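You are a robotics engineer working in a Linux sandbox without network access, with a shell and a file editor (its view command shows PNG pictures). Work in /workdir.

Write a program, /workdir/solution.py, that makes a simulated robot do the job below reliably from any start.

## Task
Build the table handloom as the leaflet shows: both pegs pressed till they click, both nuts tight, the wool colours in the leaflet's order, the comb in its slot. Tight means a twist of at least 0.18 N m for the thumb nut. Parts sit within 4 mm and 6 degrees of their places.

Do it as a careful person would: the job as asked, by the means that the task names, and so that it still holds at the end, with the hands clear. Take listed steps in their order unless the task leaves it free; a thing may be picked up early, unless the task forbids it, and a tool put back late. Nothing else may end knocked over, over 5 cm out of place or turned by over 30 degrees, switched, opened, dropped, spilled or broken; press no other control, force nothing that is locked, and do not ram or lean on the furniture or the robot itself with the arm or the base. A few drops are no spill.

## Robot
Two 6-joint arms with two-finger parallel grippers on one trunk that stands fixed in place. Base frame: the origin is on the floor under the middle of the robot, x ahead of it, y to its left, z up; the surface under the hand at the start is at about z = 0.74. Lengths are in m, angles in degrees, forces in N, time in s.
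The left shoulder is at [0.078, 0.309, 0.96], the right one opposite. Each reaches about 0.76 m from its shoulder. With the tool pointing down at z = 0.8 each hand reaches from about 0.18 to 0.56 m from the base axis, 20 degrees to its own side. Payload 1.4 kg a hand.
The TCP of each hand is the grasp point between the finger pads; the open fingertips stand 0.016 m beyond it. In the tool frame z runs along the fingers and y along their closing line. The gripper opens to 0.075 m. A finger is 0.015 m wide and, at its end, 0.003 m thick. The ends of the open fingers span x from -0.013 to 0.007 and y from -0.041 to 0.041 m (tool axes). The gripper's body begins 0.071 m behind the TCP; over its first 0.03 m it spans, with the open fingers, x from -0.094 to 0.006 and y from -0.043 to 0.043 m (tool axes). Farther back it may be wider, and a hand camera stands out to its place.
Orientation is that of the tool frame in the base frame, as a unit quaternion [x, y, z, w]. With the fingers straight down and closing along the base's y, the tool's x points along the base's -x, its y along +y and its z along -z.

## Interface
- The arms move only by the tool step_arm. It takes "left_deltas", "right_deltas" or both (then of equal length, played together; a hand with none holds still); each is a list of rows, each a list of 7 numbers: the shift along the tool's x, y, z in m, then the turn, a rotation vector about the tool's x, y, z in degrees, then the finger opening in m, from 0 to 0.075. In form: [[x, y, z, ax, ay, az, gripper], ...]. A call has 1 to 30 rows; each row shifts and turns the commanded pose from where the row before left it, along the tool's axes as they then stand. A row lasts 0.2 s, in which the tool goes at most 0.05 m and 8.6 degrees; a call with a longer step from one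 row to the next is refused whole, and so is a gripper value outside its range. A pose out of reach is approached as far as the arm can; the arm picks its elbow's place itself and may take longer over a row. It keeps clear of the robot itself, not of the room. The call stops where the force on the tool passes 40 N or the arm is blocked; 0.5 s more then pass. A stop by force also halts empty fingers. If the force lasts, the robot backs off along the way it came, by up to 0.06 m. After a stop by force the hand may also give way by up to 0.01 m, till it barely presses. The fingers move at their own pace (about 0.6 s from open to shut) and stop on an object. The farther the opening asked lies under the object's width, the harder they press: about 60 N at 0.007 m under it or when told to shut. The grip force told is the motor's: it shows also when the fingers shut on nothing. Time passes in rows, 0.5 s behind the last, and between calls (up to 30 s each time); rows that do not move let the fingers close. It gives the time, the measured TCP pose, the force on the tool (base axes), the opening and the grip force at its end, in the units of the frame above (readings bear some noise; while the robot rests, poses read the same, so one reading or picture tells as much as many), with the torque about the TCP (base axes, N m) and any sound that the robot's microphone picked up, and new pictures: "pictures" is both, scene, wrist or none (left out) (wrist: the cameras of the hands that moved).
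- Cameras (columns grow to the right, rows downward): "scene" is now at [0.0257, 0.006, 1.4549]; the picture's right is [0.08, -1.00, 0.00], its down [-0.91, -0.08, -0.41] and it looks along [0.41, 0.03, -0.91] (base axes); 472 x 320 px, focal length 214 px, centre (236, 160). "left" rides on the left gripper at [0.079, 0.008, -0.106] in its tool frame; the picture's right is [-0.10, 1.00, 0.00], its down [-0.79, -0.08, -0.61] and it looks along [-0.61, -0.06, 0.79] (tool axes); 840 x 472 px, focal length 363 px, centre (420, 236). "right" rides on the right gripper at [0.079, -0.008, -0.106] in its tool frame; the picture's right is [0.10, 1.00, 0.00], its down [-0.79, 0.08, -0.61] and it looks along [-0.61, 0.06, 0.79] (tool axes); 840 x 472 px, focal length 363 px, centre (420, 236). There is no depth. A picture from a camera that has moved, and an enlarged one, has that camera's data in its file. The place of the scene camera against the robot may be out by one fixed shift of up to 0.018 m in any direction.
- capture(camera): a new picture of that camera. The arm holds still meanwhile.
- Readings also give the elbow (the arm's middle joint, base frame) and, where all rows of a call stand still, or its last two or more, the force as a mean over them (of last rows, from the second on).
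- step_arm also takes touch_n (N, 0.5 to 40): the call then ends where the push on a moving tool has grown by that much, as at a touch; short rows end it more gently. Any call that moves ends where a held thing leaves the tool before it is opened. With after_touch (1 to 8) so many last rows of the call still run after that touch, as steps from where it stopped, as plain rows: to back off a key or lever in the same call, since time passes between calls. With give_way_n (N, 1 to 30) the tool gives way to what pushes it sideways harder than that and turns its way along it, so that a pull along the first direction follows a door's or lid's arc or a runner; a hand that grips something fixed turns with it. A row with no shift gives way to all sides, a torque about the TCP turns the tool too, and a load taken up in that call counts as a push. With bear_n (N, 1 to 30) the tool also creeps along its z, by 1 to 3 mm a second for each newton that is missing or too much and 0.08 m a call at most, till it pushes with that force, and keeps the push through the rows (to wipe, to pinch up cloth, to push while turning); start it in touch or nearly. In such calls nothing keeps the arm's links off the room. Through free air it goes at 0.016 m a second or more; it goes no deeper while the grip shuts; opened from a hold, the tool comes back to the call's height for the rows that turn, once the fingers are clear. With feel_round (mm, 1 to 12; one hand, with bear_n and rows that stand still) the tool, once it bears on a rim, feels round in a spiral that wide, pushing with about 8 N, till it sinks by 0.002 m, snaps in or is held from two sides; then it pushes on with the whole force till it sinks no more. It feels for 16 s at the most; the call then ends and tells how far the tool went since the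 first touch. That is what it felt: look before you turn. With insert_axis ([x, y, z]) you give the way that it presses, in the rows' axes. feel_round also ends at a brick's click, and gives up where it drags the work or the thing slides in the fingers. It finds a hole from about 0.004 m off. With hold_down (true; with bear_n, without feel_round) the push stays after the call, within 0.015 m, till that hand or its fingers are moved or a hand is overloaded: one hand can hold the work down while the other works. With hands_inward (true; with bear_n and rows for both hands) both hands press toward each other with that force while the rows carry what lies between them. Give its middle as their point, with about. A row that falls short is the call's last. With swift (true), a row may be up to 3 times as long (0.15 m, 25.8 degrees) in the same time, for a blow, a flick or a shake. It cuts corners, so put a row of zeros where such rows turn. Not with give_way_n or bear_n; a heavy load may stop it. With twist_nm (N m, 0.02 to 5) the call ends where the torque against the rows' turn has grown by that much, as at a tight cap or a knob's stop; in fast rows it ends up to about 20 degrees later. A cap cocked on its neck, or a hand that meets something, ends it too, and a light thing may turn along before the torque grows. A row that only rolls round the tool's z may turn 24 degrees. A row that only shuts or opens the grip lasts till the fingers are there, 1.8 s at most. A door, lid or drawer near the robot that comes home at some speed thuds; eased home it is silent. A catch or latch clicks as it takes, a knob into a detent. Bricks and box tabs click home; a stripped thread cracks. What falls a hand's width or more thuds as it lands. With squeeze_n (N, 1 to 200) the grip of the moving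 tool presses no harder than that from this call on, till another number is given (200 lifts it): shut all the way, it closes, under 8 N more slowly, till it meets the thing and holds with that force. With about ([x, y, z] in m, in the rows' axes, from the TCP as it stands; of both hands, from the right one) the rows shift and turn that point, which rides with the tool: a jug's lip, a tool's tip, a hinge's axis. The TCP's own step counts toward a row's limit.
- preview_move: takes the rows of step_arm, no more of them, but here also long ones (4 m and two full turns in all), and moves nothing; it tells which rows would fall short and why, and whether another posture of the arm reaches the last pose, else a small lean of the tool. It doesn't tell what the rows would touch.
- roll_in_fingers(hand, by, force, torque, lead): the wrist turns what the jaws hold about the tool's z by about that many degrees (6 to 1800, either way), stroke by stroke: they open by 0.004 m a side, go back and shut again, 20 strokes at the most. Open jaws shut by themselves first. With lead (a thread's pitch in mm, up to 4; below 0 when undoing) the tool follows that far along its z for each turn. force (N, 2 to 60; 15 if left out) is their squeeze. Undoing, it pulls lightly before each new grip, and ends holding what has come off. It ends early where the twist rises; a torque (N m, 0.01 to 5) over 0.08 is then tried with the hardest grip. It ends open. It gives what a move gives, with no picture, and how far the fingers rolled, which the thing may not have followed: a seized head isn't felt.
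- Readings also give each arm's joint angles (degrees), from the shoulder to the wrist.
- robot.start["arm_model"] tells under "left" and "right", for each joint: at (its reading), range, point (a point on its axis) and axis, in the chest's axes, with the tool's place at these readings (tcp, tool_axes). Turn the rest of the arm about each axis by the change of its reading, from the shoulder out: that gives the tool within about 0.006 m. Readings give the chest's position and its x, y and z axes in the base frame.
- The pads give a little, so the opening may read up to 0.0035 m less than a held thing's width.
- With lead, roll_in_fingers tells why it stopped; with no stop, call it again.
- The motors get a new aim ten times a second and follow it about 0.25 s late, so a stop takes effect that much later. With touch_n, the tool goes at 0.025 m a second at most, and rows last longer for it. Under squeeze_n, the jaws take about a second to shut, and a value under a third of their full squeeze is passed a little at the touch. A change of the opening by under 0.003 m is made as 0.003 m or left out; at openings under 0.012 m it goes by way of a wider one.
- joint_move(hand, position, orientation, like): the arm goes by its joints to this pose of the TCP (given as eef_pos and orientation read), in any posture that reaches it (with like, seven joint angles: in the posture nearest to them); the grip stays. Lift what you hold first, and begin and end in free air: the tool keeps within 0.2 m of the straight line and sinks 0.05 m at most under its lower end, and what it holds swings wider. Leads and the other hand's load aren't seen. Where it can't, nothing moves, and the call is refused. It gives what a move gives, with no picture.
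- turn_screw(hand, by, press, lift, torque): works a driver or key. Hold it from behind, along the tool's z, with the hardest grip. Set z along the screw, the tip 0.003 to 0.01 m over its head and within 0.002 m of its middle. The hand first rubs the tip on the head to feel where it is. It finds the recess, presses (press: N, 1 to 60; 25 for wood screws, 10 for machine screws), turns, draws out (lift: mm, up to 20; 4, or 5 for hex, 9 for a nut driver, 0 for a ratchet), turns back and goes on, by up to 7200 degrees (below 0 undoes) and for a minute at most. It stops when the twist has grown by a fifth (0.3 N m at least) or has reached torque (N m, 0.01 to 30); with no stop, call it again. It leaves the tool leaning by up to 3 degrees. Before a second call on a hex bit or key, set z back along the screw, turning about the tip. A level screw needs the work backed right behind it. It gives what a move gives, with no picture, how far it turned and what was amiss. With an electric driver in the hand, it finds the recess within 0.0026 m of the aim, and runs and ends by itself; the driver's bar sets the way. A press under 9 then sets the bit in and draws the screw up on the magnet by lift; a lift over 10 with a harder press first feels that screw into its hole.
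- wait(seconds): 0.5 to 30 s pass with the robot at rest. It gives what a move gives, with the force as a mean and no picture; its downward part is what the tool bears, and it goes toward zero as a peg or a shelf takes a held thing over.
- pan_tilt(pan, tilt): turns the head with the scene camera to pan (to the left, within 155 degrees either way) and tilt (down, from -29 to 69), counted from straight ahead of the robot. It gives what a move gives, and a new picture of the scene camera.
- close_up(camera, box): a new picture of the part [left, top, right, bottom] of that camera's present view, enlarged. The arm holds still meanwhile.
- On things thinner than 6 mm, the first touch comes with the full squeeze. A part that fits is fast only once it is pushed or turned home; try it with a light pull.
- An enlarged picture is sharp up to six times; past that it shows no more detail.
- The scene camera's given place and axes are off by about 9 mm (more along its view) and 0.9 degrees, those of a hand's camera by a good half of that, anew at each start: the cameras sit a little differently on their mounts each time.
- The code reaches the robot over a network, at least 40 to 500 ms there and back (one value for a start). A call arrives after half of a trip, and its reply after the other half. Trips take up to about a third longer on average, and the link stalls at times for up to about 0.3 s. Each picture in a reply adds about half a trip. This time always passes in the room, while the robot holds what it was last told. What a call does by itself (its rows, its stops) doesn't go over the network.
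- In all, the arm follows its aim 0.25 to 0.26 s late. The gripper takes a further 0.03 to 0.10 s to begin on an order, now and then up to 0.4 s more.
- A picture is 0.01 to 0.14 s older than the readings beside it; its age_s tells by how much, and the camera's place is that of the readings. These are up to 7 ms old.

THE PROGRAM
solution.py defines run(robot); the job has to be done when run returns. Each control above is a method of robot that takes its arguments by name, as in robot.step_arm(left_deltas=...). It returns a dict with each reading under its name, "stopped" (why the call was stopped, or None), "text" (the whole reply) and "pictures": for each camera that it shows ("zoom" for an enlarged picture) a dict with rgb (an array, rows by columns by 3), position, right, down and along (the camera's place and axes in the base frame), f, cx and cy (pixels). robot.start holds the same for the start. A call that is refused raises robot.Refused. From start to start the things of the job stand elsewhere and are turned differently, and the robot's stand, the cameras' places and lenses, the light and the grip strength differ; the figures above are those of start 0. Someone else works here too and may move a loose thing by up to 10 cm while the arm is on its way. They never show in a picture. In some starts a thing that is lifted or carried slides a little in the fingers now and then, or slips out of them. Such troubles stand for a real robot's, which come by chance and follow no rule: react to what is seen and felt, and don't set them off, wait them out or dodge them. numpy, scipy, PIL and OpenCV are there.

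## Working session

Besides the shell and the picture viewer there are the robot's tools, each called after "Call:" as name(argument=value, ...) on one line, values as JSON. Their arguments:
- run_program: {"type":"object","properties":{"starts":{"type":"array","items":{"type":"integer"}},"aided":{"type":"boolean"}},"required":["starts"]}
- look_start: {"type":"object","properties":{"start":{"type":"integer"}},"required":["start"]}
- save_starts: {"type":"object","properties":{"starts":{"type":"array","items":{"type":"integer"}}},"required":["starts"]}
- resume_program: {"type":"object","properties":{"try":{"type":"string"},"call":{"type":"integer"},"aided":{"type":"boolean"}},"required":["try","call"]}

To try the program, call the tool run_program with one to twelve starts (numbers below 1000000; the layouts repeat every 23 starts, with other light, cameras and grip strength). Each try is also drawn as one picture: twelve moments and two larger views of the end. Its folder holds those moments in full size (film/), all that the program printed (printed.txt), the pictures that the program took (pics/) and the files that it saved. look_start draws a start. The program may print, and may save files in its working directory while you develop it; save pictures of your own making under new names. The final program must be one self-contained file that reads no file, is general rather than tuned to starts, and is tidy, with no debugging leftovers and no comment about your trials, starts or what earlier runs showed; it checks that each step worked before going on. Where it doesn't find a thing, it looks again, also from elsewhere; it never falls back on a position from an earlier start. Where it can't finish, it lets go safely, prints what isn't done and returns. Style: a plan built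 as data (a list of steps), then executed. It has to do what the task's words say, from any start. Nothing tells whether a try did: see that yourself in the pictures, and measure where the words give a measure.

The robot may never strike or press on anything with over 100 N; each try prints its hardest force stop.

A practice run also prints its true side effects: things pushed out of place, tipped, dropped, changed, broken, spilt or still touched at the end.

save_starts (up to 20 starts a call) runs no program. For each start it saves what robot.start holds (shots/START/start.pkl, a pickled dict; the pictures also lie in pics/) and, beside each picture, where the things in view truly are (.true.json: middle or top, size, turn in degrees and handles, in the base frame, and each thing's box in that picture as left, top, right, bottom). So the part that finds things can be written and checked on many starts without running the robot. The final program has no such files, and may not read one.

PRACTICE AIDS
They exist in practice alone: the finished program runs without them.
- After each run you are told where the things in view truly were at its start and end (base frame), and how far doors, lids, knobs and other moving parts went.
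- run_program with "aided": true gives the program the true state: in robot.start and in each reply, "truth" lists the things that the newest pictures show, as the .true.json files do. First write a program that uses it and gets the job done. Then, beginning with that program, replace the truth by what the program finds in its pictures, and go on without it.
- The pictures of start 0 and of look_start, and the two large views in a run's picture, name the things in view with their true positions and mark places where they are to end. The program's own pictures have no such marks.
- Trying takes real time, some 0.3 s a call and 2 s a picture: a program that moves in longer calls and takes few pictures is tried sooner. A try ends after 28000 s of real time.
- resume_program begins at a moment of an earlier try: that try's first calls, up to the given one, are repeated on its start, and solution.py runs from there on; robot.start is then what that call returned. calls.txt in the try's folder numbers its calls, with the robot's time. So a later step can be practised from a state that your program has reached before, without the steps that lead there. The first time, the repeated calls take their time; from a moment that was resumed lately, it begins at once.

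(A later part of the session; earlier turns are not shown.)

```bash
cd /workdir && cat src/20_shapes.py && cat src/30_vision.py
```

```text
# ---------------------------------------------------------------- shapes

def corners(x, y, z):
    return list(itertools.product(x, y, z))


class Shape:
    """A rigid thing as edge samples (to find it in pictures) and convex solids (for what it hides or hits)."""

    def __init__(self, step=.003):
        self.step, self.cones, self.solids = step, [], []
        self.edges, self.skin = np.zeros((0, 12)), np.zeros((0, 3))
        self.sharp = np.inf   # the edges from this one on are rounded, and show only as outlines

    def line(self, a, b, n1, n2):
        """An edge from a to b between faces with these normals."""
        a, b = np.array(a, float), np.array(b, float)
        steps = norm(b - a) / self.step
        n = int(np.clip(steps, 1, 10 + steps / 3))
        P = a + (b - a) * ((np.arange(n) + .5) / n)[:, None]
        self.edges = np.vstack([self.edges, np.c_[P, np.tile(np.r_[unit(b - a), n1, n2], (n, 1))]])
        return self

    def solid(self, points, edges=True):
        points = np.array(points, float)
        hull = ConvexHull(points)
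        planes, skin = hull.equations, [self.skin, points[hull.vertices], points.mean(0)]
        self.solids.append(np.unique(planes.round(6), axis=0))
        for i, triangle in enumerate(hull.simplices):
            for k, j in enumerate(hull.neighbors[i]):
                if j > i and planes[i, :3] @ planes[j, :3] < .99:
                    a, b = points[np.delete(triangle, k)]
                    skin.append(np.linspace(a, b, int(norm(b - a) / .012) + 2)[1:-1])
                    if edges:
                        self.line(a, b, planes[i, :3], planes[j, :3])
        self.skin = np.vstack(skin)
        self.middle = (self.skin.min(0) + self.skin.max(0)) / 2
        self.radius = np.linalg.norm(self.skin - self.middle, axis=1).max()
        counts = [len(s) for s in self.solids]
        self.planes, self.first = np.vstack(self.solids), np.cumsum([0] + counts[:-1])
        return self

    def box(self, x, y, z, edges=True):
        return self.solid(corners(x, y, z), edges)

    def ring(self, T, r, z, side, face):
        n = int(np.clip(9 * r / self.step, 12, 40))
        a = (np.arange(n) + .5) * 2 * np.pi / n
        out, R = np.c_[np.cos(a), np.sin(a), 0 * a], T[:3, :3].T
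        normals = [(out * m[0] + UP * m[1]) @ R for m in (side, face)]
        self.edges = np.vstack([self.edges, np.c_[apply(T, out * r + UP * z), np.cross(UP, out) @ R, *normals]])
        return self

    def lathe(self, profile, T=np.eye(4), bore=0.):
        """A turned body; the profile lists (radius, height) from the foot up."""
        profile = np.array(profile, float)
        normals = [(0, -1)] + [(b, -a) for a, b in unit(np.diff(profile, axis=0))] + [(0, 1)]
        for i, (r, z) in enumerate(profile):
            if np.dot(normals[i], normals[i + 1]) < .6:
                self.ring(T, r, z, normals[i], normals[i + 1])
            if i and z > profile[i - 1, 1] + 1e-5:
                self.cones.append((T, *profile[i - 1], r, z))
                around = np.arange(10) * np.pi / 5
                rims = [(q * np.cos(b), q * np.sin(b), h) for q, h in profile[i - 1:i + 1] for b in around]
                self.solid(apply(T, rims), False)
        if bore:
            self.ring(T, bore, profile[-1, 1], (0, 1), (0, 1)).ring(T, bore, profile[0, 1], (0, -1), (0, -1))
        return self

    def pocket(self, x, y, z):
        c = [(x[0], y[0], z), (x[1], y[0], z), (x[1], y[1], z), (x[0], y[1], z)]
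        for i in range(4):
            self.line(c[i - 1], c[i], UP, UP)
        return self

    def distance(self, P):
        """How far the points are outside the shape, at least."""
        heights = P @ self.planes[:, :3].T + self.planes[:, 3]
        return np.maximum.reduceat(heights, self.first, axis=1).min(1)

    def hides(self, P, eye, margin):
        """Which of the points the shape, grown by the margin, hides from the eye."""
        hidden = np.zeros(len(P), bool)
        near = np.linalg.norm(np.cross(unit(eye - P), self.middle - P), axis=1) < self.radius + 2 * abs(margin)
        if near.any():
            P = P[near]
            rate = (eye - P) @ self.planes[:, :3].T
            t = (margin - P @ self.planes[:, :3].T - self.planes[:, 3]) / np.where(rate == 0, 1e-12, rate)
            enter = np.maximum.reduceat(np.where(rate < 0, t, 0), self.first, axis=1)
            leave = np.minimum.reduceat(np.where(rate >= 0, t, 1), self.first, axis=1)
            hidden[near] = (np.maximum(enter, 0) < np.minimum(leave, 1)).any(1)
        return hidden

    def outline(self, eye):
        """Points, directions and weights of the edges that an eye at this place sees."""
        E = self.edges
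        sight = unit(eye - E[:, :3])
        a, b = (sight * E[:, 6:9]).sum(1), (sight * E[:, 9:12]).sum(1)
        keep = np.where(np.arange(len(E)) < self.sharp, np.maximum(a, b) > .1, a * b < 0)
        P, D, W = [E[keep, :3]], [E[keep, 3:6]], [np.where(np.minimum(a, b) < 0, 1, .7)[keep]]
        for T, r0, z0, r1, z1 in self.cones:
            e = apply(inv(T), eye)
            c = (r0 + (r1 - r0) / (z1 - z0) * (e[2] - z0)) / max(np.hypot(e[0], e[1]), 1e-9)
            if abs(c) < .98:
                n = int(np.clip((z1 - z0) / self.step * 1.3, 1, 12))
                for side in np.arctan2(e[1], e[0]) + np.arccos(c) * np.array([-1, 1]):
                    p0, p1 = apply(T, [(r * np.cos(side), r * np.sin(side), z) for r, z in ((r0, z0), (r1, z1))])
                    P.append(p0 + (p1 - p0) * ((np.arange(n) + .5) / n)[:, None])
                    D.append(np.tile(unit(p1 - p0), (n, 1)))
                    W.append(np.ones(n))
        P, D, W = np.vstack(P), np.vstack(D), np.concatenate(W)
        seen = ~self.hides(P, eye, -.0003) if self.solids else np.ones(len(P), bool)
        return P[seen], D[seen], W[seen]


def clearance(a, A, b, B):
    """About how far shape a at pose A is from shape b at pose B (below zero: they overlap)."""
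    T = inv(B) @ A
    apart = norm(apply(T, a.middle) - b.middle) - a.radius - b.radius
    if apart > .03:
        return apart
    least = .03
    for one, other, U in ((a, b, T), (b, a, inv(T))):
        P = apply(U, one.skin)
        P = P[np.linalg.norm(P - other.middle, axis=1) < other.radius + .03]
        if len(P):
            least = min(least, other.distance(P).min())
    return least


# The loom's frame: origin under the middle of the base, x to the back, y to the left, z up.
DECK = .036                      # top of the base
FOOT = .007                      # floor of the mortises
POST = .1662                     # an upright's length without its stud
STUD = .0258                     # the length of the stud on top of it
POST_X, POST_Y = .035, .11       # the mortises' middles
PEG_X, PEG_Y = -.060, .085       # the pins for the pegs
THREAD, PITCH = .006, .001       # how far over the rail a nut meets the thread, and its way for each turn
TIGHT = .18                      # the twist of a tight nut, in N m
SLOT_X, SLOT = -.062, .029       # the comb's slot and its depth
SPINE = .004                     # how far the comb's spine, which is stouter than its teeth, goes into the slot
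SEATS = .0497 + .044 * np.arange(3)   # floors of an upright's hooks, over its foot
SEAT_X = -.027                   # middle of a hook, from the middle of the upright
RAIL = .014                      # the rail's thickness
PIN_Y = .027 * (2.5 - np.arange(6))   # the bobbins' pins, from left to right


def base_shape():
    s = Shape(.004).box((-.078, .078), (-.132, .132), (0, DECK))
    s.step = .002
    for k in (-1, 1):
        s.pocket(POST_X + np.array([-.0155, .0155]), k * POST_Y + np.array([-.0084, .0084]), DECK)
        s.lathe([(.0039, DECK), (.0039, .052), (.0031, .054)], shift(PEG_X, k * PEG_Y))
    return s.pocket(SLOT_X + np.array([-.0056, .0056]), (-.0232, .0232), DECK)


def upright_shape():
    y = (-.008, .008)
    s = Shape().solid(corners((-.015, .015), y, (.005, POST)) + corners((-.0135, .0135), (-.0065, .0065), (0,)))
    for z in SEATS:
        s.box((-.042, -.015), y, (z - .0073, z)).box((-.021, -.015), y, (z, z + .009))
        s.solid(corners((-.042, -.033), y, (z, z + .010)) + corners((-.042, -.0365), y, (z + .0135,)))
    return s.lathe([(.003, POST), (.003, POST + STUD)])


def rail_shape():
    s = Shape().box((-.0117, .0117), (-.099, .099), (0, RAIL))
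    for k in (-1, 1):
        s.lathe([(.016, 0), (.016, RAIL)], shift(y=k * POST_Y), .0033)
    for y in PIN_Y:
        s.lathe([(.0029, RAIL), (.0029, .0385), (.002, .04)], shift(y=y))
    return s


def rod_shape(r):
    a, reach = (np.arange(8) + .5) * np.pi / 4, r / np.cos(np.pi / 8)
    s = Shape().solid([(reach * np.cos(b), y, reach * np.sin(b)) for b in a for y in (-.1, .1)])
    for k in (-1, 1):
        s.lathe([(.005, .1), (.005, .1248)], turn('x', 90 * k))
    return s


def peg_shape():
    s = Shape(.002).lathe([(.011, 0), (.011, .02), (.0077, .026), (.0077, .038), (.011, .042), (.011, .046), (.006, .049)])
    return s.ring(SAME, .011, .02, (1, 0), (.88, .48)).ring(SAME, .0077, .026, (1, 0), (1, 0))


def comb_shape(teeth):
    s = Shape(.005 if len(teeth) > 1 else .002)
    for y in teeth:
        s.box((-.004, .004), y, (0, .0264))
    s.step = .002
    s.box((-.0047, .0047), (-.0216, .0216), (.0264, .0358))
    s.sharp, rounding = len(s.edges), .0036 * unit([way for way in corners(*[(-1, 0, 1)] * 3) if any(way)])
    return s.solid([p + way for p in corners((-.0054, .0054), (-.0053, .0053), (.0394, .0814)) for way in rounding])


SHAPES = {
    'base': base_shape(),
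    'upright': upright_shape(),
    'rail': rail_shape(),
    'beam': rod_shape(.0115),
    'heddle': rod_shape(.008),
    'comb': comb_shape([(y - .0015, y + .0015) for y in np.linspace(-.0205, .0205, 8)]),
    'nut': Shape(.002).lathe([(.011, 0), (.011, .0059), (.0146, .0059), (.0146, .018)], bore=.00325),
    'peg': peg_shape(),
    'bobbin': Shape(.002).lathe([(.0114, 0), (.0114, .0032), (.0109, .0032), (.0109, .0328), (.0114, .0328), (.0114, .036)],
                                bore=.0034),
}
SMALL = ('nut', 'peg', 'bobbin')
# How far fitted parts may still wobble, in mm and degrees.
SETTLED = {'upright': (.5, .6), 'rail': (.7, .4), 'beam': (.7, (.2, 3, .2)), 'heddle': (.7, (.2, 3, .2)), 'bobbin': (.4, 0)}
FROM_AFAR = dict(SHAPES, comb=comb_shape([(-.022, .022)]))


def finger_outline(width):
    """The edges of the fingers as the hand's own camera sees them, in the tool's frame."""
    s = Shape(.002)
    eye = unit((.079, 0, -.106))
    for k in (-1, 1):
        V = np.array([(7.6, 1.9, 13), (7.7, 6.6, -13.9), (8.5, 24.6, -59), (5.5, 0, 15.4), (-7.8, -.2, 13.1), (-43.7, 1.1, -32.3)])
        V = (V / 1000 + (0, width / 2, 0)) * (1, k, 1)
        for a, b in ((0, 1), (1, 2), (3, 4), (4, 5), (0, 3)):
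            s.line(V[a], V[b], eye, -eye)
    return s


def gripper_shape(width, camera):
    """The fingers and the gripper's body in the tool's frame; with the camera, also all that lies behind them."""
    s = Shape()
    sections = [((-.008, .007), .0025, .0155), ((-.030, .008), .007, -.014), ((-.070, .0085), .025, -.059), ((-.094, .0085), .029, -.071)]
    for k in (-1, 1):
        rims = [corners(x, (k * width / 2, k * (width / 2 + thick)), (z,)) for x, thick, z in sections]
        for a, b in zip(rims, rims[1:]):
            s.solid(a + b, False)
    s.box((-.094, .0085), (-.045, .045), (-.101, -.061), False)
    if camera:
        s.box((-.082, -.006), (-.038, .038), (-.21, -.101), False)
        s.box((-.01, .08), (-.012, .012), (-.135, -.108), False).box((.064, .108), (-.024, .024), (-.138, -.092), False)
    return s


# ---------------------------------------------------------------- pictures

class View:
    """One picture with its camera."""

    def __init__(self, picture):
        self.rgb = picture['rgb']
        axes = np.array([picture[k] for k in ('right', 'down', 'along')], float).T
        self.T = pose(Rotation.from_matrix(axes).as_matrix(), picture['position'])
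        self.f, self.c = picture['f'], np.array([picture['cx'], picture['cy']]) - .5
        self.size = np.array(self.rgb.shape[1::-1])
        self.cache = {}

    def pixel(self, P):
        """Where points in the camera's frame show."""
        P = np.asarray(P)
        return self.c + self.f * P[..., :2] / np.maximum(P[..., 2:], .005)

    def inside(self, uv, border=3):
        return ((uv > border) & (uv < self.size - 1 - border)).all(-1)

    def tones(self, blur):
        """Brightness and two colour differences, the colours stressed so that shadows count for less."""
        if blur not in self.cache:
            mix = np.array([[1 / 3, 1 / 3, 1 / 3], [1.6, 0, -1.6], [-1.2, 2.4, -1.2]], np.float32)
            self.cache[blur] = cv2.transform(cv2.GaussianBlur(self.rgb.astype(np.float32), (0, 0), blur), mix)
        return self.cache[blur]

    def slopes(self, blur):
        """Each pixel's edge as a vector with twice the edge's angle and a length of up to one."""
        if ('slopes', blur) not in self.cache:
            tones = self.tones(blur)
            light = cv2.GaussianBlur(tones[..., 0], (0, 0), 2 * blur) + 14
            gx, gy = (cv2.Sobel(tones, cv2.CV_32F, *d, ksize=3, scale=1 / 8) for d in ((1, 0), (0, 1)))
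            xx, yy, xy = (np.einsum('ijk,ijk->ij', a, b) for a, b in ((gx, gx), (gy, gy), (gx, gy)))
            slope = np.sqrt(xx + yy + 1e-9)
            weight = 1 / (slope + light * np.float32(.05 / blur)) / slope
            self.cache['slopes', blur] = np.dstack([(xx - yy) * weight, 2 * xy * weight])
        return self.cache['slopes', blur]

    @staticmethod
    def sample(image, uv):
        flat = uv.reshape(-1, uv.shape[-2], 2).astype(np.float32)
        out = [cv2.remap(image, flat[i:i + 30000], None, cv2.INTER_LINEAR, borderMode=cv2.BORDER_REPLICATE)
               for i in range(0, len(flat), 30000)]
        return np.concatenate(out).reshape(*uv.shape[:-1], -1)

    def edge_scores(self, uv, normal, blur):
        """How well points lie on edges of the picture that have their normals: from -1 to 1."""
        m, nx, ny = self.sample(self.slopes(blur), uv), normal[..., 0], normal[..., 1]
        return (m[..., 0] * (nx * nx - ny * ny) + m[..., 1] * 2 * nx * ny) * self.inside(uv)

    def find_edges(self, uv, normal, reach):
        """The way along each normal to the likeliest edge in the picture, and that edge's strength."""
        step = max(.5, reach / 12)
        s = np.arange(-int(reach / step) - 2, int(reach / step) + 3) * step
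        along = normal[:, ::-1] * [1, -1]
        line = uv[:, None] + s[None, :, None] * normal[:, None]
        image = self.tones(.8 if reach < 9 else 1.5)
        profile = sum(self.sample(image, line + k * along[:, None]) for k in (-2, -1, 0, 1, 2)) / 5
        g = np.linalg.norm(profile[:, 2:] - profile[:, :-2], axis=2) / (2 * step) / (profile[..., :1].mean(1) + 14)
        s, mid, before, after = s[2:-2], g[:, 1:-1], g[:, :-2], g[:, 2:]
        merit = (mid >= before) * (mid > after) * mid / (mid + .06) * np.exp(-1.2 * (s / reach) ** 2)
        i, k = np.arange(len(uv)), merit.argmax(1)
        m, a, b = mid[i, k], before[i, k], after[i, k]
        offset = s[k] + step * np.clip(.5 * (b - a) / np.maximum(2 * m - a - b, 1e-9), -.5, .5)
        return offset, np.where(merit[i, k] > 0, m, 0)


def stitch(tiles):
    """One picture made of enlargements of the same view."""
    f = tiles[0]['f']
    spans = np.array([[(np.array(c) - (t['cx'], t['cy'])) * f / t['f'] for c in ((0, 0), t['rgb'].shape[1::-1])] for t in tiles])
    low = spans[:, 0].min(0)
    size = tuple(int(n) for n in spans[:, 1].max(0) - low)
    total, weight = np.zeros((size[1], size[0], 3), np.float32), np.zeros((size[1], size[0], 1), np.float32)
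    for t, (corner, _) in zip(tiles, spans):
        k = f / t['f']
        M = np.c_[k * np.eye(2), corner - low + (k - 1) / 2]
        total += cv2.warpAffine(t['rgb'].astype(np.float32), M, size)
        weight += cv2.warpAffine(np.ones(t['rgb'].shape[:2], np.float32), M, size)[..., None]
    return dict(tiles[0], rgb=(total / np.maximum(weight, 1e-3)).astype(np.uint8), cx=-low[0], cy=-low[1])


def image_normals(P, D):
    """Normals, in the picture, of edges through P along D (camera frame)."""
    d = D[..., :2] - P[..., :2] * D[..., 2:] / np.maximum(P[..., 2:], .005)
    return unit(d[..., ::-1] * [1, -1])


class Fit:
    """Finds the unknowns x, in units of their prior spread, at which shapes' edges meet the pictures' edges.

    sights lists (view, shape, group); the shapes of a group are expected to be off by about the same way.
    place(x) gives each sight's pose in its camera's frame.
    blockers(x) gives, for each sight, a list of (shape, pose in the camera's frame, margin) that may hide it.
    """

    def __init__(self, sights, place, size, blockers=None):
        self.sights, self.place, self.size, self.blockers = sights, place, size, blockers

    def edges(self, x, border=3):
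        """For each sight, the edge points that should show."""
        out = []
        blockers = self.blockers(x) if self.blockers else [[]] * len(self.sights)
        for (view, shape, _), T, others in zip(self.sights, self.place(x), blockers):
            P, D, W = shape.outline(inv(T)[:3, 3])
            C = apply(T, P)
            keep = view.inside(view.pixel(C), border) & (C[:, 2] > .02)
            C -= .003 * unit(C)   # what a part rests on does not hide it
            for other, U, margin in others:
                if keep.any():
                    V = inv(U)
                    keep[keep] = ~other.hides(apply(V, C[keep]), V[:3, 3], margin)
            out.append((P[keep], D[keep], W[keep]))
        return out

    def project(self, x, edges):
        """For each sight: pixels, normals and how the pixels move with x."""
        poses = np.array(self.place(x))
        change = np.array([np.array(self.place(x + 1e-3 * e)) - poses for e in np.eye(self.size)])[:, :, :3] * 1e3
        out = []
        for i, ((view, _, _), T, (P, D, _)) in enumerate(zip(self.sights, poses, edges)):
            C = apply(T, P)
            C[:, 2] = np.maximum(C[:, 2], .005)
            dC = (change[:, i] @ np.c_[P, np.ones(len(P))].T).T
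            J = view.f / C[:, 2, None, None] * (dC[:, :2] - (C[:, :2] / C[:, 2:])[..., None] * dC[:, 2:])
            out.append((view.pixel(C), image_normals(C, D @ T[:3, :3].T), J))
        return out

    def step(self, x, A, weight, d, scales, noise):
        dx = np.zeros(self.size)
        for scale in scales:
            k = weight / (1 + ((d - A @ dx) / scale) ** 2) ** 2 / noise ** 2
            H = A.T @ (A * k[:, None]) + np.eye(self.size)
            dx = np.linalg.solve(H, A.T @ (k * d) - x)
        return x + dx, np.linalg.inv(H)

    def starts(self, count, draws):
        """Places to begin from: for each group, then for its halves, the shift that suits its edges best is sought.

        With draws, that is tried for so many random turns and sizes of the whole picture, if these are in doubt.
        """
        zero = np.zeros(self.size)
        found = self.project(zero, self.edges(zero, -15))
        groups = {}
        for (view, _, group), entry in zip(self.sights, found):
            groups.setdefault((group, view), []).append(entry)
        groups = [(view, *(np.concatenate(a) for a in zip(*entries))) for (_, view), entries in groups.items()]
        for view, uv, normal, J in list(groups):
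            if len(uv) > 60 and np.ptp(uv, axis=0).max() > 200:
                along = uv[:, np.ptp(uv, axis=0).argmax()]
                groups += [(view, uv[k], normal[k], J[k]) for k in (along < along.mean(), along >= along.mean())]
        groups, beams = [group for group in groups if len(group[1]) >= 12], [(0., zero, np.eye(self.size))]
        if draws:
            J = np.vstack([J - J.mean(0) for *_, J in groups[:1]] + [np.zeros((1, 2, self.size))]).reshape(-1, self.size)
            _, pixels, ways = np.linalg.svd(J / np.sqrt(len(J) / 2), full_matrices=False)
            ways = ways[:4][pixels[:4] > 3]
            beams = [(0., 1.3 * x @ ways, np.eye(self.size)) for x in np.random.default_rng(0).normal(size=(draws * len(ways), len(ways)))]
        for view, uv, normal, J in groups:
            every = len(uv) // 200 + 1
            uv, normal, J = uv[::every], normal[::every], J[::every]
            grown = []
            for merit, x, cov in beams:
                M = J.mean(0)
                spread = M @ cov @ M.T + 4 * np.eye(2)
                span = min(3.5 * np.sqrt(np.linalg.eigvalsh(spread)[1]), 160)
                blur = 1.5 if span < 25 else 2.5 if span < 70 else 4.
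                ticks = np.arange(-int(span / blur), int(span / blur) + 1) * blur
                grid = np.stack(np.meshgrid(ticks, ticks), -1)
                score = view.edge_scores(uv + J @ x + grid[:, :, None], normal, blur).mean(-1)
                score = score - .012 * np.einsum('...i,ij,...j', grid, np.linalg.inv(spread), grid)
                score = score.astype(np.float32)
                peaks = np.argwhere(score >= cv2.dilate(score, np.ones((3, 3))))
                gain = cov @ M.T @ np.linalg.inv(spread)
                for i, j in sorted(peaks, key=lambda p: -score[tuple(p)])[:count]:
                    grown.append((merit + score[i, j] * min(1, len(uv) / 60), x + gain @ grid[i, j], cov - gain @ M @ cov))
            beams = sorted(grown, key=lambda b: -b[0])[:count]
        return [x for _, x, _ in beams]

    def refine(self, x, reaches=(12, 8, 5, 3, 2, 2)):
        """Returns x, its covariance and, for each sight, the number of edge points and the share that matched."""
        for turn_, reach in enumerate(reaches):
            if turn_ % 2 == 0:
                edges = self.edges(x)
            rows, weights, offsets, quality = [np.zeros((0, self.size))], [[]], [[]], []
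            for (view, _, _), (_, _, W), (uv, normal, J) in zip(self.sights, edges, self.project(x, edges)):
                if len(uv) < 3:
                    quality.append((0, 0.))
                    continue
                d, strength = view.find_edges(uv, normal, reach)
                rows.append(np.einsum('pi,pik->pk', normal, J))
                weights.append(W * strength / (strength + .03) * (strength > .008) * min(1, 60 / len(uv)))
                offsets.append(d)
                quality.append((len(uv), float(np.mean((np.abs(d) < 1.2) & (strength > .015)))))
            x, cov = self.step(x, np.vstack(rows), np.concatenate(weights), np.concatenate(offsets),
                               np.array([1, .6, .4, .3]) * reach, .5 + .15 * reach)
        return x, cov, quality

    @staticmethod
    def mean_share(quality):
        return sum(min(count, 80) * share for count, share in quality) / max(sum(min(count, 80) for count, _ in quality), 1)

    def solve(self, wide):
        """The best fit from several starts; if that is poor, from those of a wide search as well."""
        best = -np.inf,
        for count, draws, enough in [(3, 0, .82), (5, 25, .86)][:1 + wide]:
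            for start in self.starts(count, draws) if best[0] < enough else []:
                x, cov, quality = self.refine(start)
                merit = self.mean_share(quality) - .001 * x @ x
                best = max(best, (merit, x, cov, quality), key=lambda b: b[0])
                if merit > enough:
                    break
        return best[1:]
```

Call:
run_program(starts=[713007,17872])

```text
start 713007: the program ran to its end; ended at 1805 s after 1333 calls; force stops 0; side effects: none; picture: runs/065_start713007/film.png
truly, at the start (base frame, m): loom base middle [0.546, -0.11, 0.767], turned -89.0 degrees; warp beam middle [0.467, -0.317, 0.757], turned 3.0 degrees; red heddle rod middle [0.47, -0.363, 0.754], turned 3.0 degrees; warp beam middle [0.472, -0.41, 0.757], turned 3.0 degrees; loom upright middle [0.571, 0.308, 0.754], turned -103.0 degrees; loom upright middle [0.545, 0.224, 0.754], turned -103.0 degrees; bobbin rail middle [0.482, 0.142, 0.766], turned -17.0 degrees; blue wool bobbin middle [0.419, -0.466, 0.764], turned -87.0 degrees; cream wool bobbin middle [0.502, -0.523, 0.764], turned -87.0 degrees; green wool bobbin middle [0.582, -0.519, 0.764], turned -87.0 degrees; yellow wool bobbin middle [0.422, -0.527, 0.764], turned -87.0 degrees; black wool bobbin middle [0.499, -0.462, 0.764], turned -87.0 degrees; small beating comb middle [0.385, 0.267, 0.755], turned 163.0 degrees; warping peg middle [0.34, -0.47, 0.77], turned -87.0 degrees; thumb nut middle [0.401, 0.37, 0.755], turned -107.0 degrees; warping peg middle [0.342, -0.53, 0.77], turned -87.0 degrees
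truly, at the end (base frame, m): loom base middle [0.38, -0.052, 0.767], turned -90.0 degrees; warp beam middle [0.389, -0.052, 0.801], turned 90.0 degrees; red heddle rod middle [0.388, -0.052, 0.845], turned 89.0 degrees; warp beam middle [0.388, -0.053, 0.889], turned 89.0 degrees; loom upright middle [0.401, -0.162, 0.843], turned -90.0 degrees; loom upright middle [0.402, 0.058, 0.843], turned -91.0 degrees; bobbin rail middle [0.416, -0.053, 0.932], turned -91.0 degrees; red wool bobbin middle [0.416, 0.014, 0.944], turned -8.0 degrees; blue wool bobbin middle [0.416, -0.013, 0.944], turned -13.0 degrees; cream wool bobbin middle [0.416, -0.04, 0.944], turned 64.0 degrees; green wool bobbin middle [0.415, -0.067, 0.944], turned 20.0 degrees; yellow wool bobbin middle [0.416, -0.094, 0.944], turned -24.0 degrees; black wool bobbin middle [0.415, -0.121, 0.944], turned -37.0 degrees; small beating comb middle [0.319, -0.053, 0.789], turned -90.0 degrees; warping peg middle [0.321, 0.033, 0.8], turned -42.0 degrees; thumb nut middle [0.416, 0.057, 0.935], turned -60.0 degrees
The loom is built.

start 17872: the program ran to its end; ended at 2080 s after 1472 calls; force stops 0; side effects: none; picture: runs/065_start17872/film.png
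truly, at the start (base frame, m): loom base middle [0.526, 0.107, 0.767], turned -63.0 degrees; warp beam middle [0.465, -0.117, 0.757], turned -1.0 degrees; red heddle rod middle [0.464, -0.163, 0.754], turned -1.0 degrees; warp beam middle [0.463, -0.21, 0.757], turned -1.0 degrees; loom upright middle [0.551, 0.519, 0.754], turned -86.0 degrees; loom upright middle [0.55, 0.431, 0.754], turned -86.0 degrees; bobbin rail middle [0.513, 0.335, 0.766], turned -1.0 degrees; red wool bobbin middle [0.566, -0.266, 0.764], turned -91.0 degrees; blue wool bobbin middle [0.406, -0.263, 0.764], turned -91.0 degrees; cream wool bobbin middle [0.485, -0.325, 0.764], turned -91.0 degrees; green wool bobbin middle [0.565, -0.327, 0.764], turned -91.0 degrees; yellow wool bobbin middle [0.405, -0.323, 0.764], turned -91.0 degrees; black wool bobbin middle [0.486, -0.264, 0.764], turned -91.0 degrees; small beating comb middle [0.384, 0.427, 0.755], turned 179.0 degrees; warping peg middle [0.326, -0.261, 0.77], turned -91.0 degrees; thumb nut middle [0.37, 0.53, 0.755], turned -91.0 degrees
truly, at the end (base frame, m): loom base middle [0.371, 0.071, 0.767], turned -91.0 degrees; warp beam middle [0.379, 0.072, 0.801], turned 89.0 degrees; red heddle rod middle [0.378, 0.07, 0.845], turned 89.0 degrees; warp beam middle [0.379, 0.071, 0.889], turned 89.0 degrees; loom upright middle [0.389, -0.039, 0.843], turned -92.0 degrees; loom upright middle [0.395, 0.181, 0.843], turned -92.0 degrees; bobbin rail middle [0.406, 0.07, 0.932], turned -91.0 degrees; red wool bobbin middle [0.407, 0.137, 0.944], turned -77.0 degrees; blue wool bobbin middle [0.407, 0.11, 0.944], turned 27.0 degrees; cream wool bobbin middle [0.406, 0.083, 0.944], turned 52.0 degrees; green wool bobbin middle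 [0.405, 0.057, 0.944], turned 24.0 degrees; yellow wool bobbin middle [0.405, 0.029, 0.944], turned 76.0 degrees; black wool bobbin middle [0.404, 0.002, 0.944], turned 23.0 degrees; small beating comb middle [0.309, 0.073, 0.79], turned -92.0 degrees; warping peg middle [0.313, 0.158, 0.801], turned -93.0 degrees; thumb nut middle [0.403, -0.04, 0.935], turned 150.0 degrees
The loom is built.
```

```bash
cd /workdir && (nohup bash dev/sample.sh > dev/mem.log 2>&1 &) ; sleep 7; cat dev/mem.log
```

```text
12:05:47 avail=3547 oom=1 PID:0 
12:05:50 avail=3548 oom=1 PID:0 
12:05:53 avail=3547 oom=1 PID:0 
```

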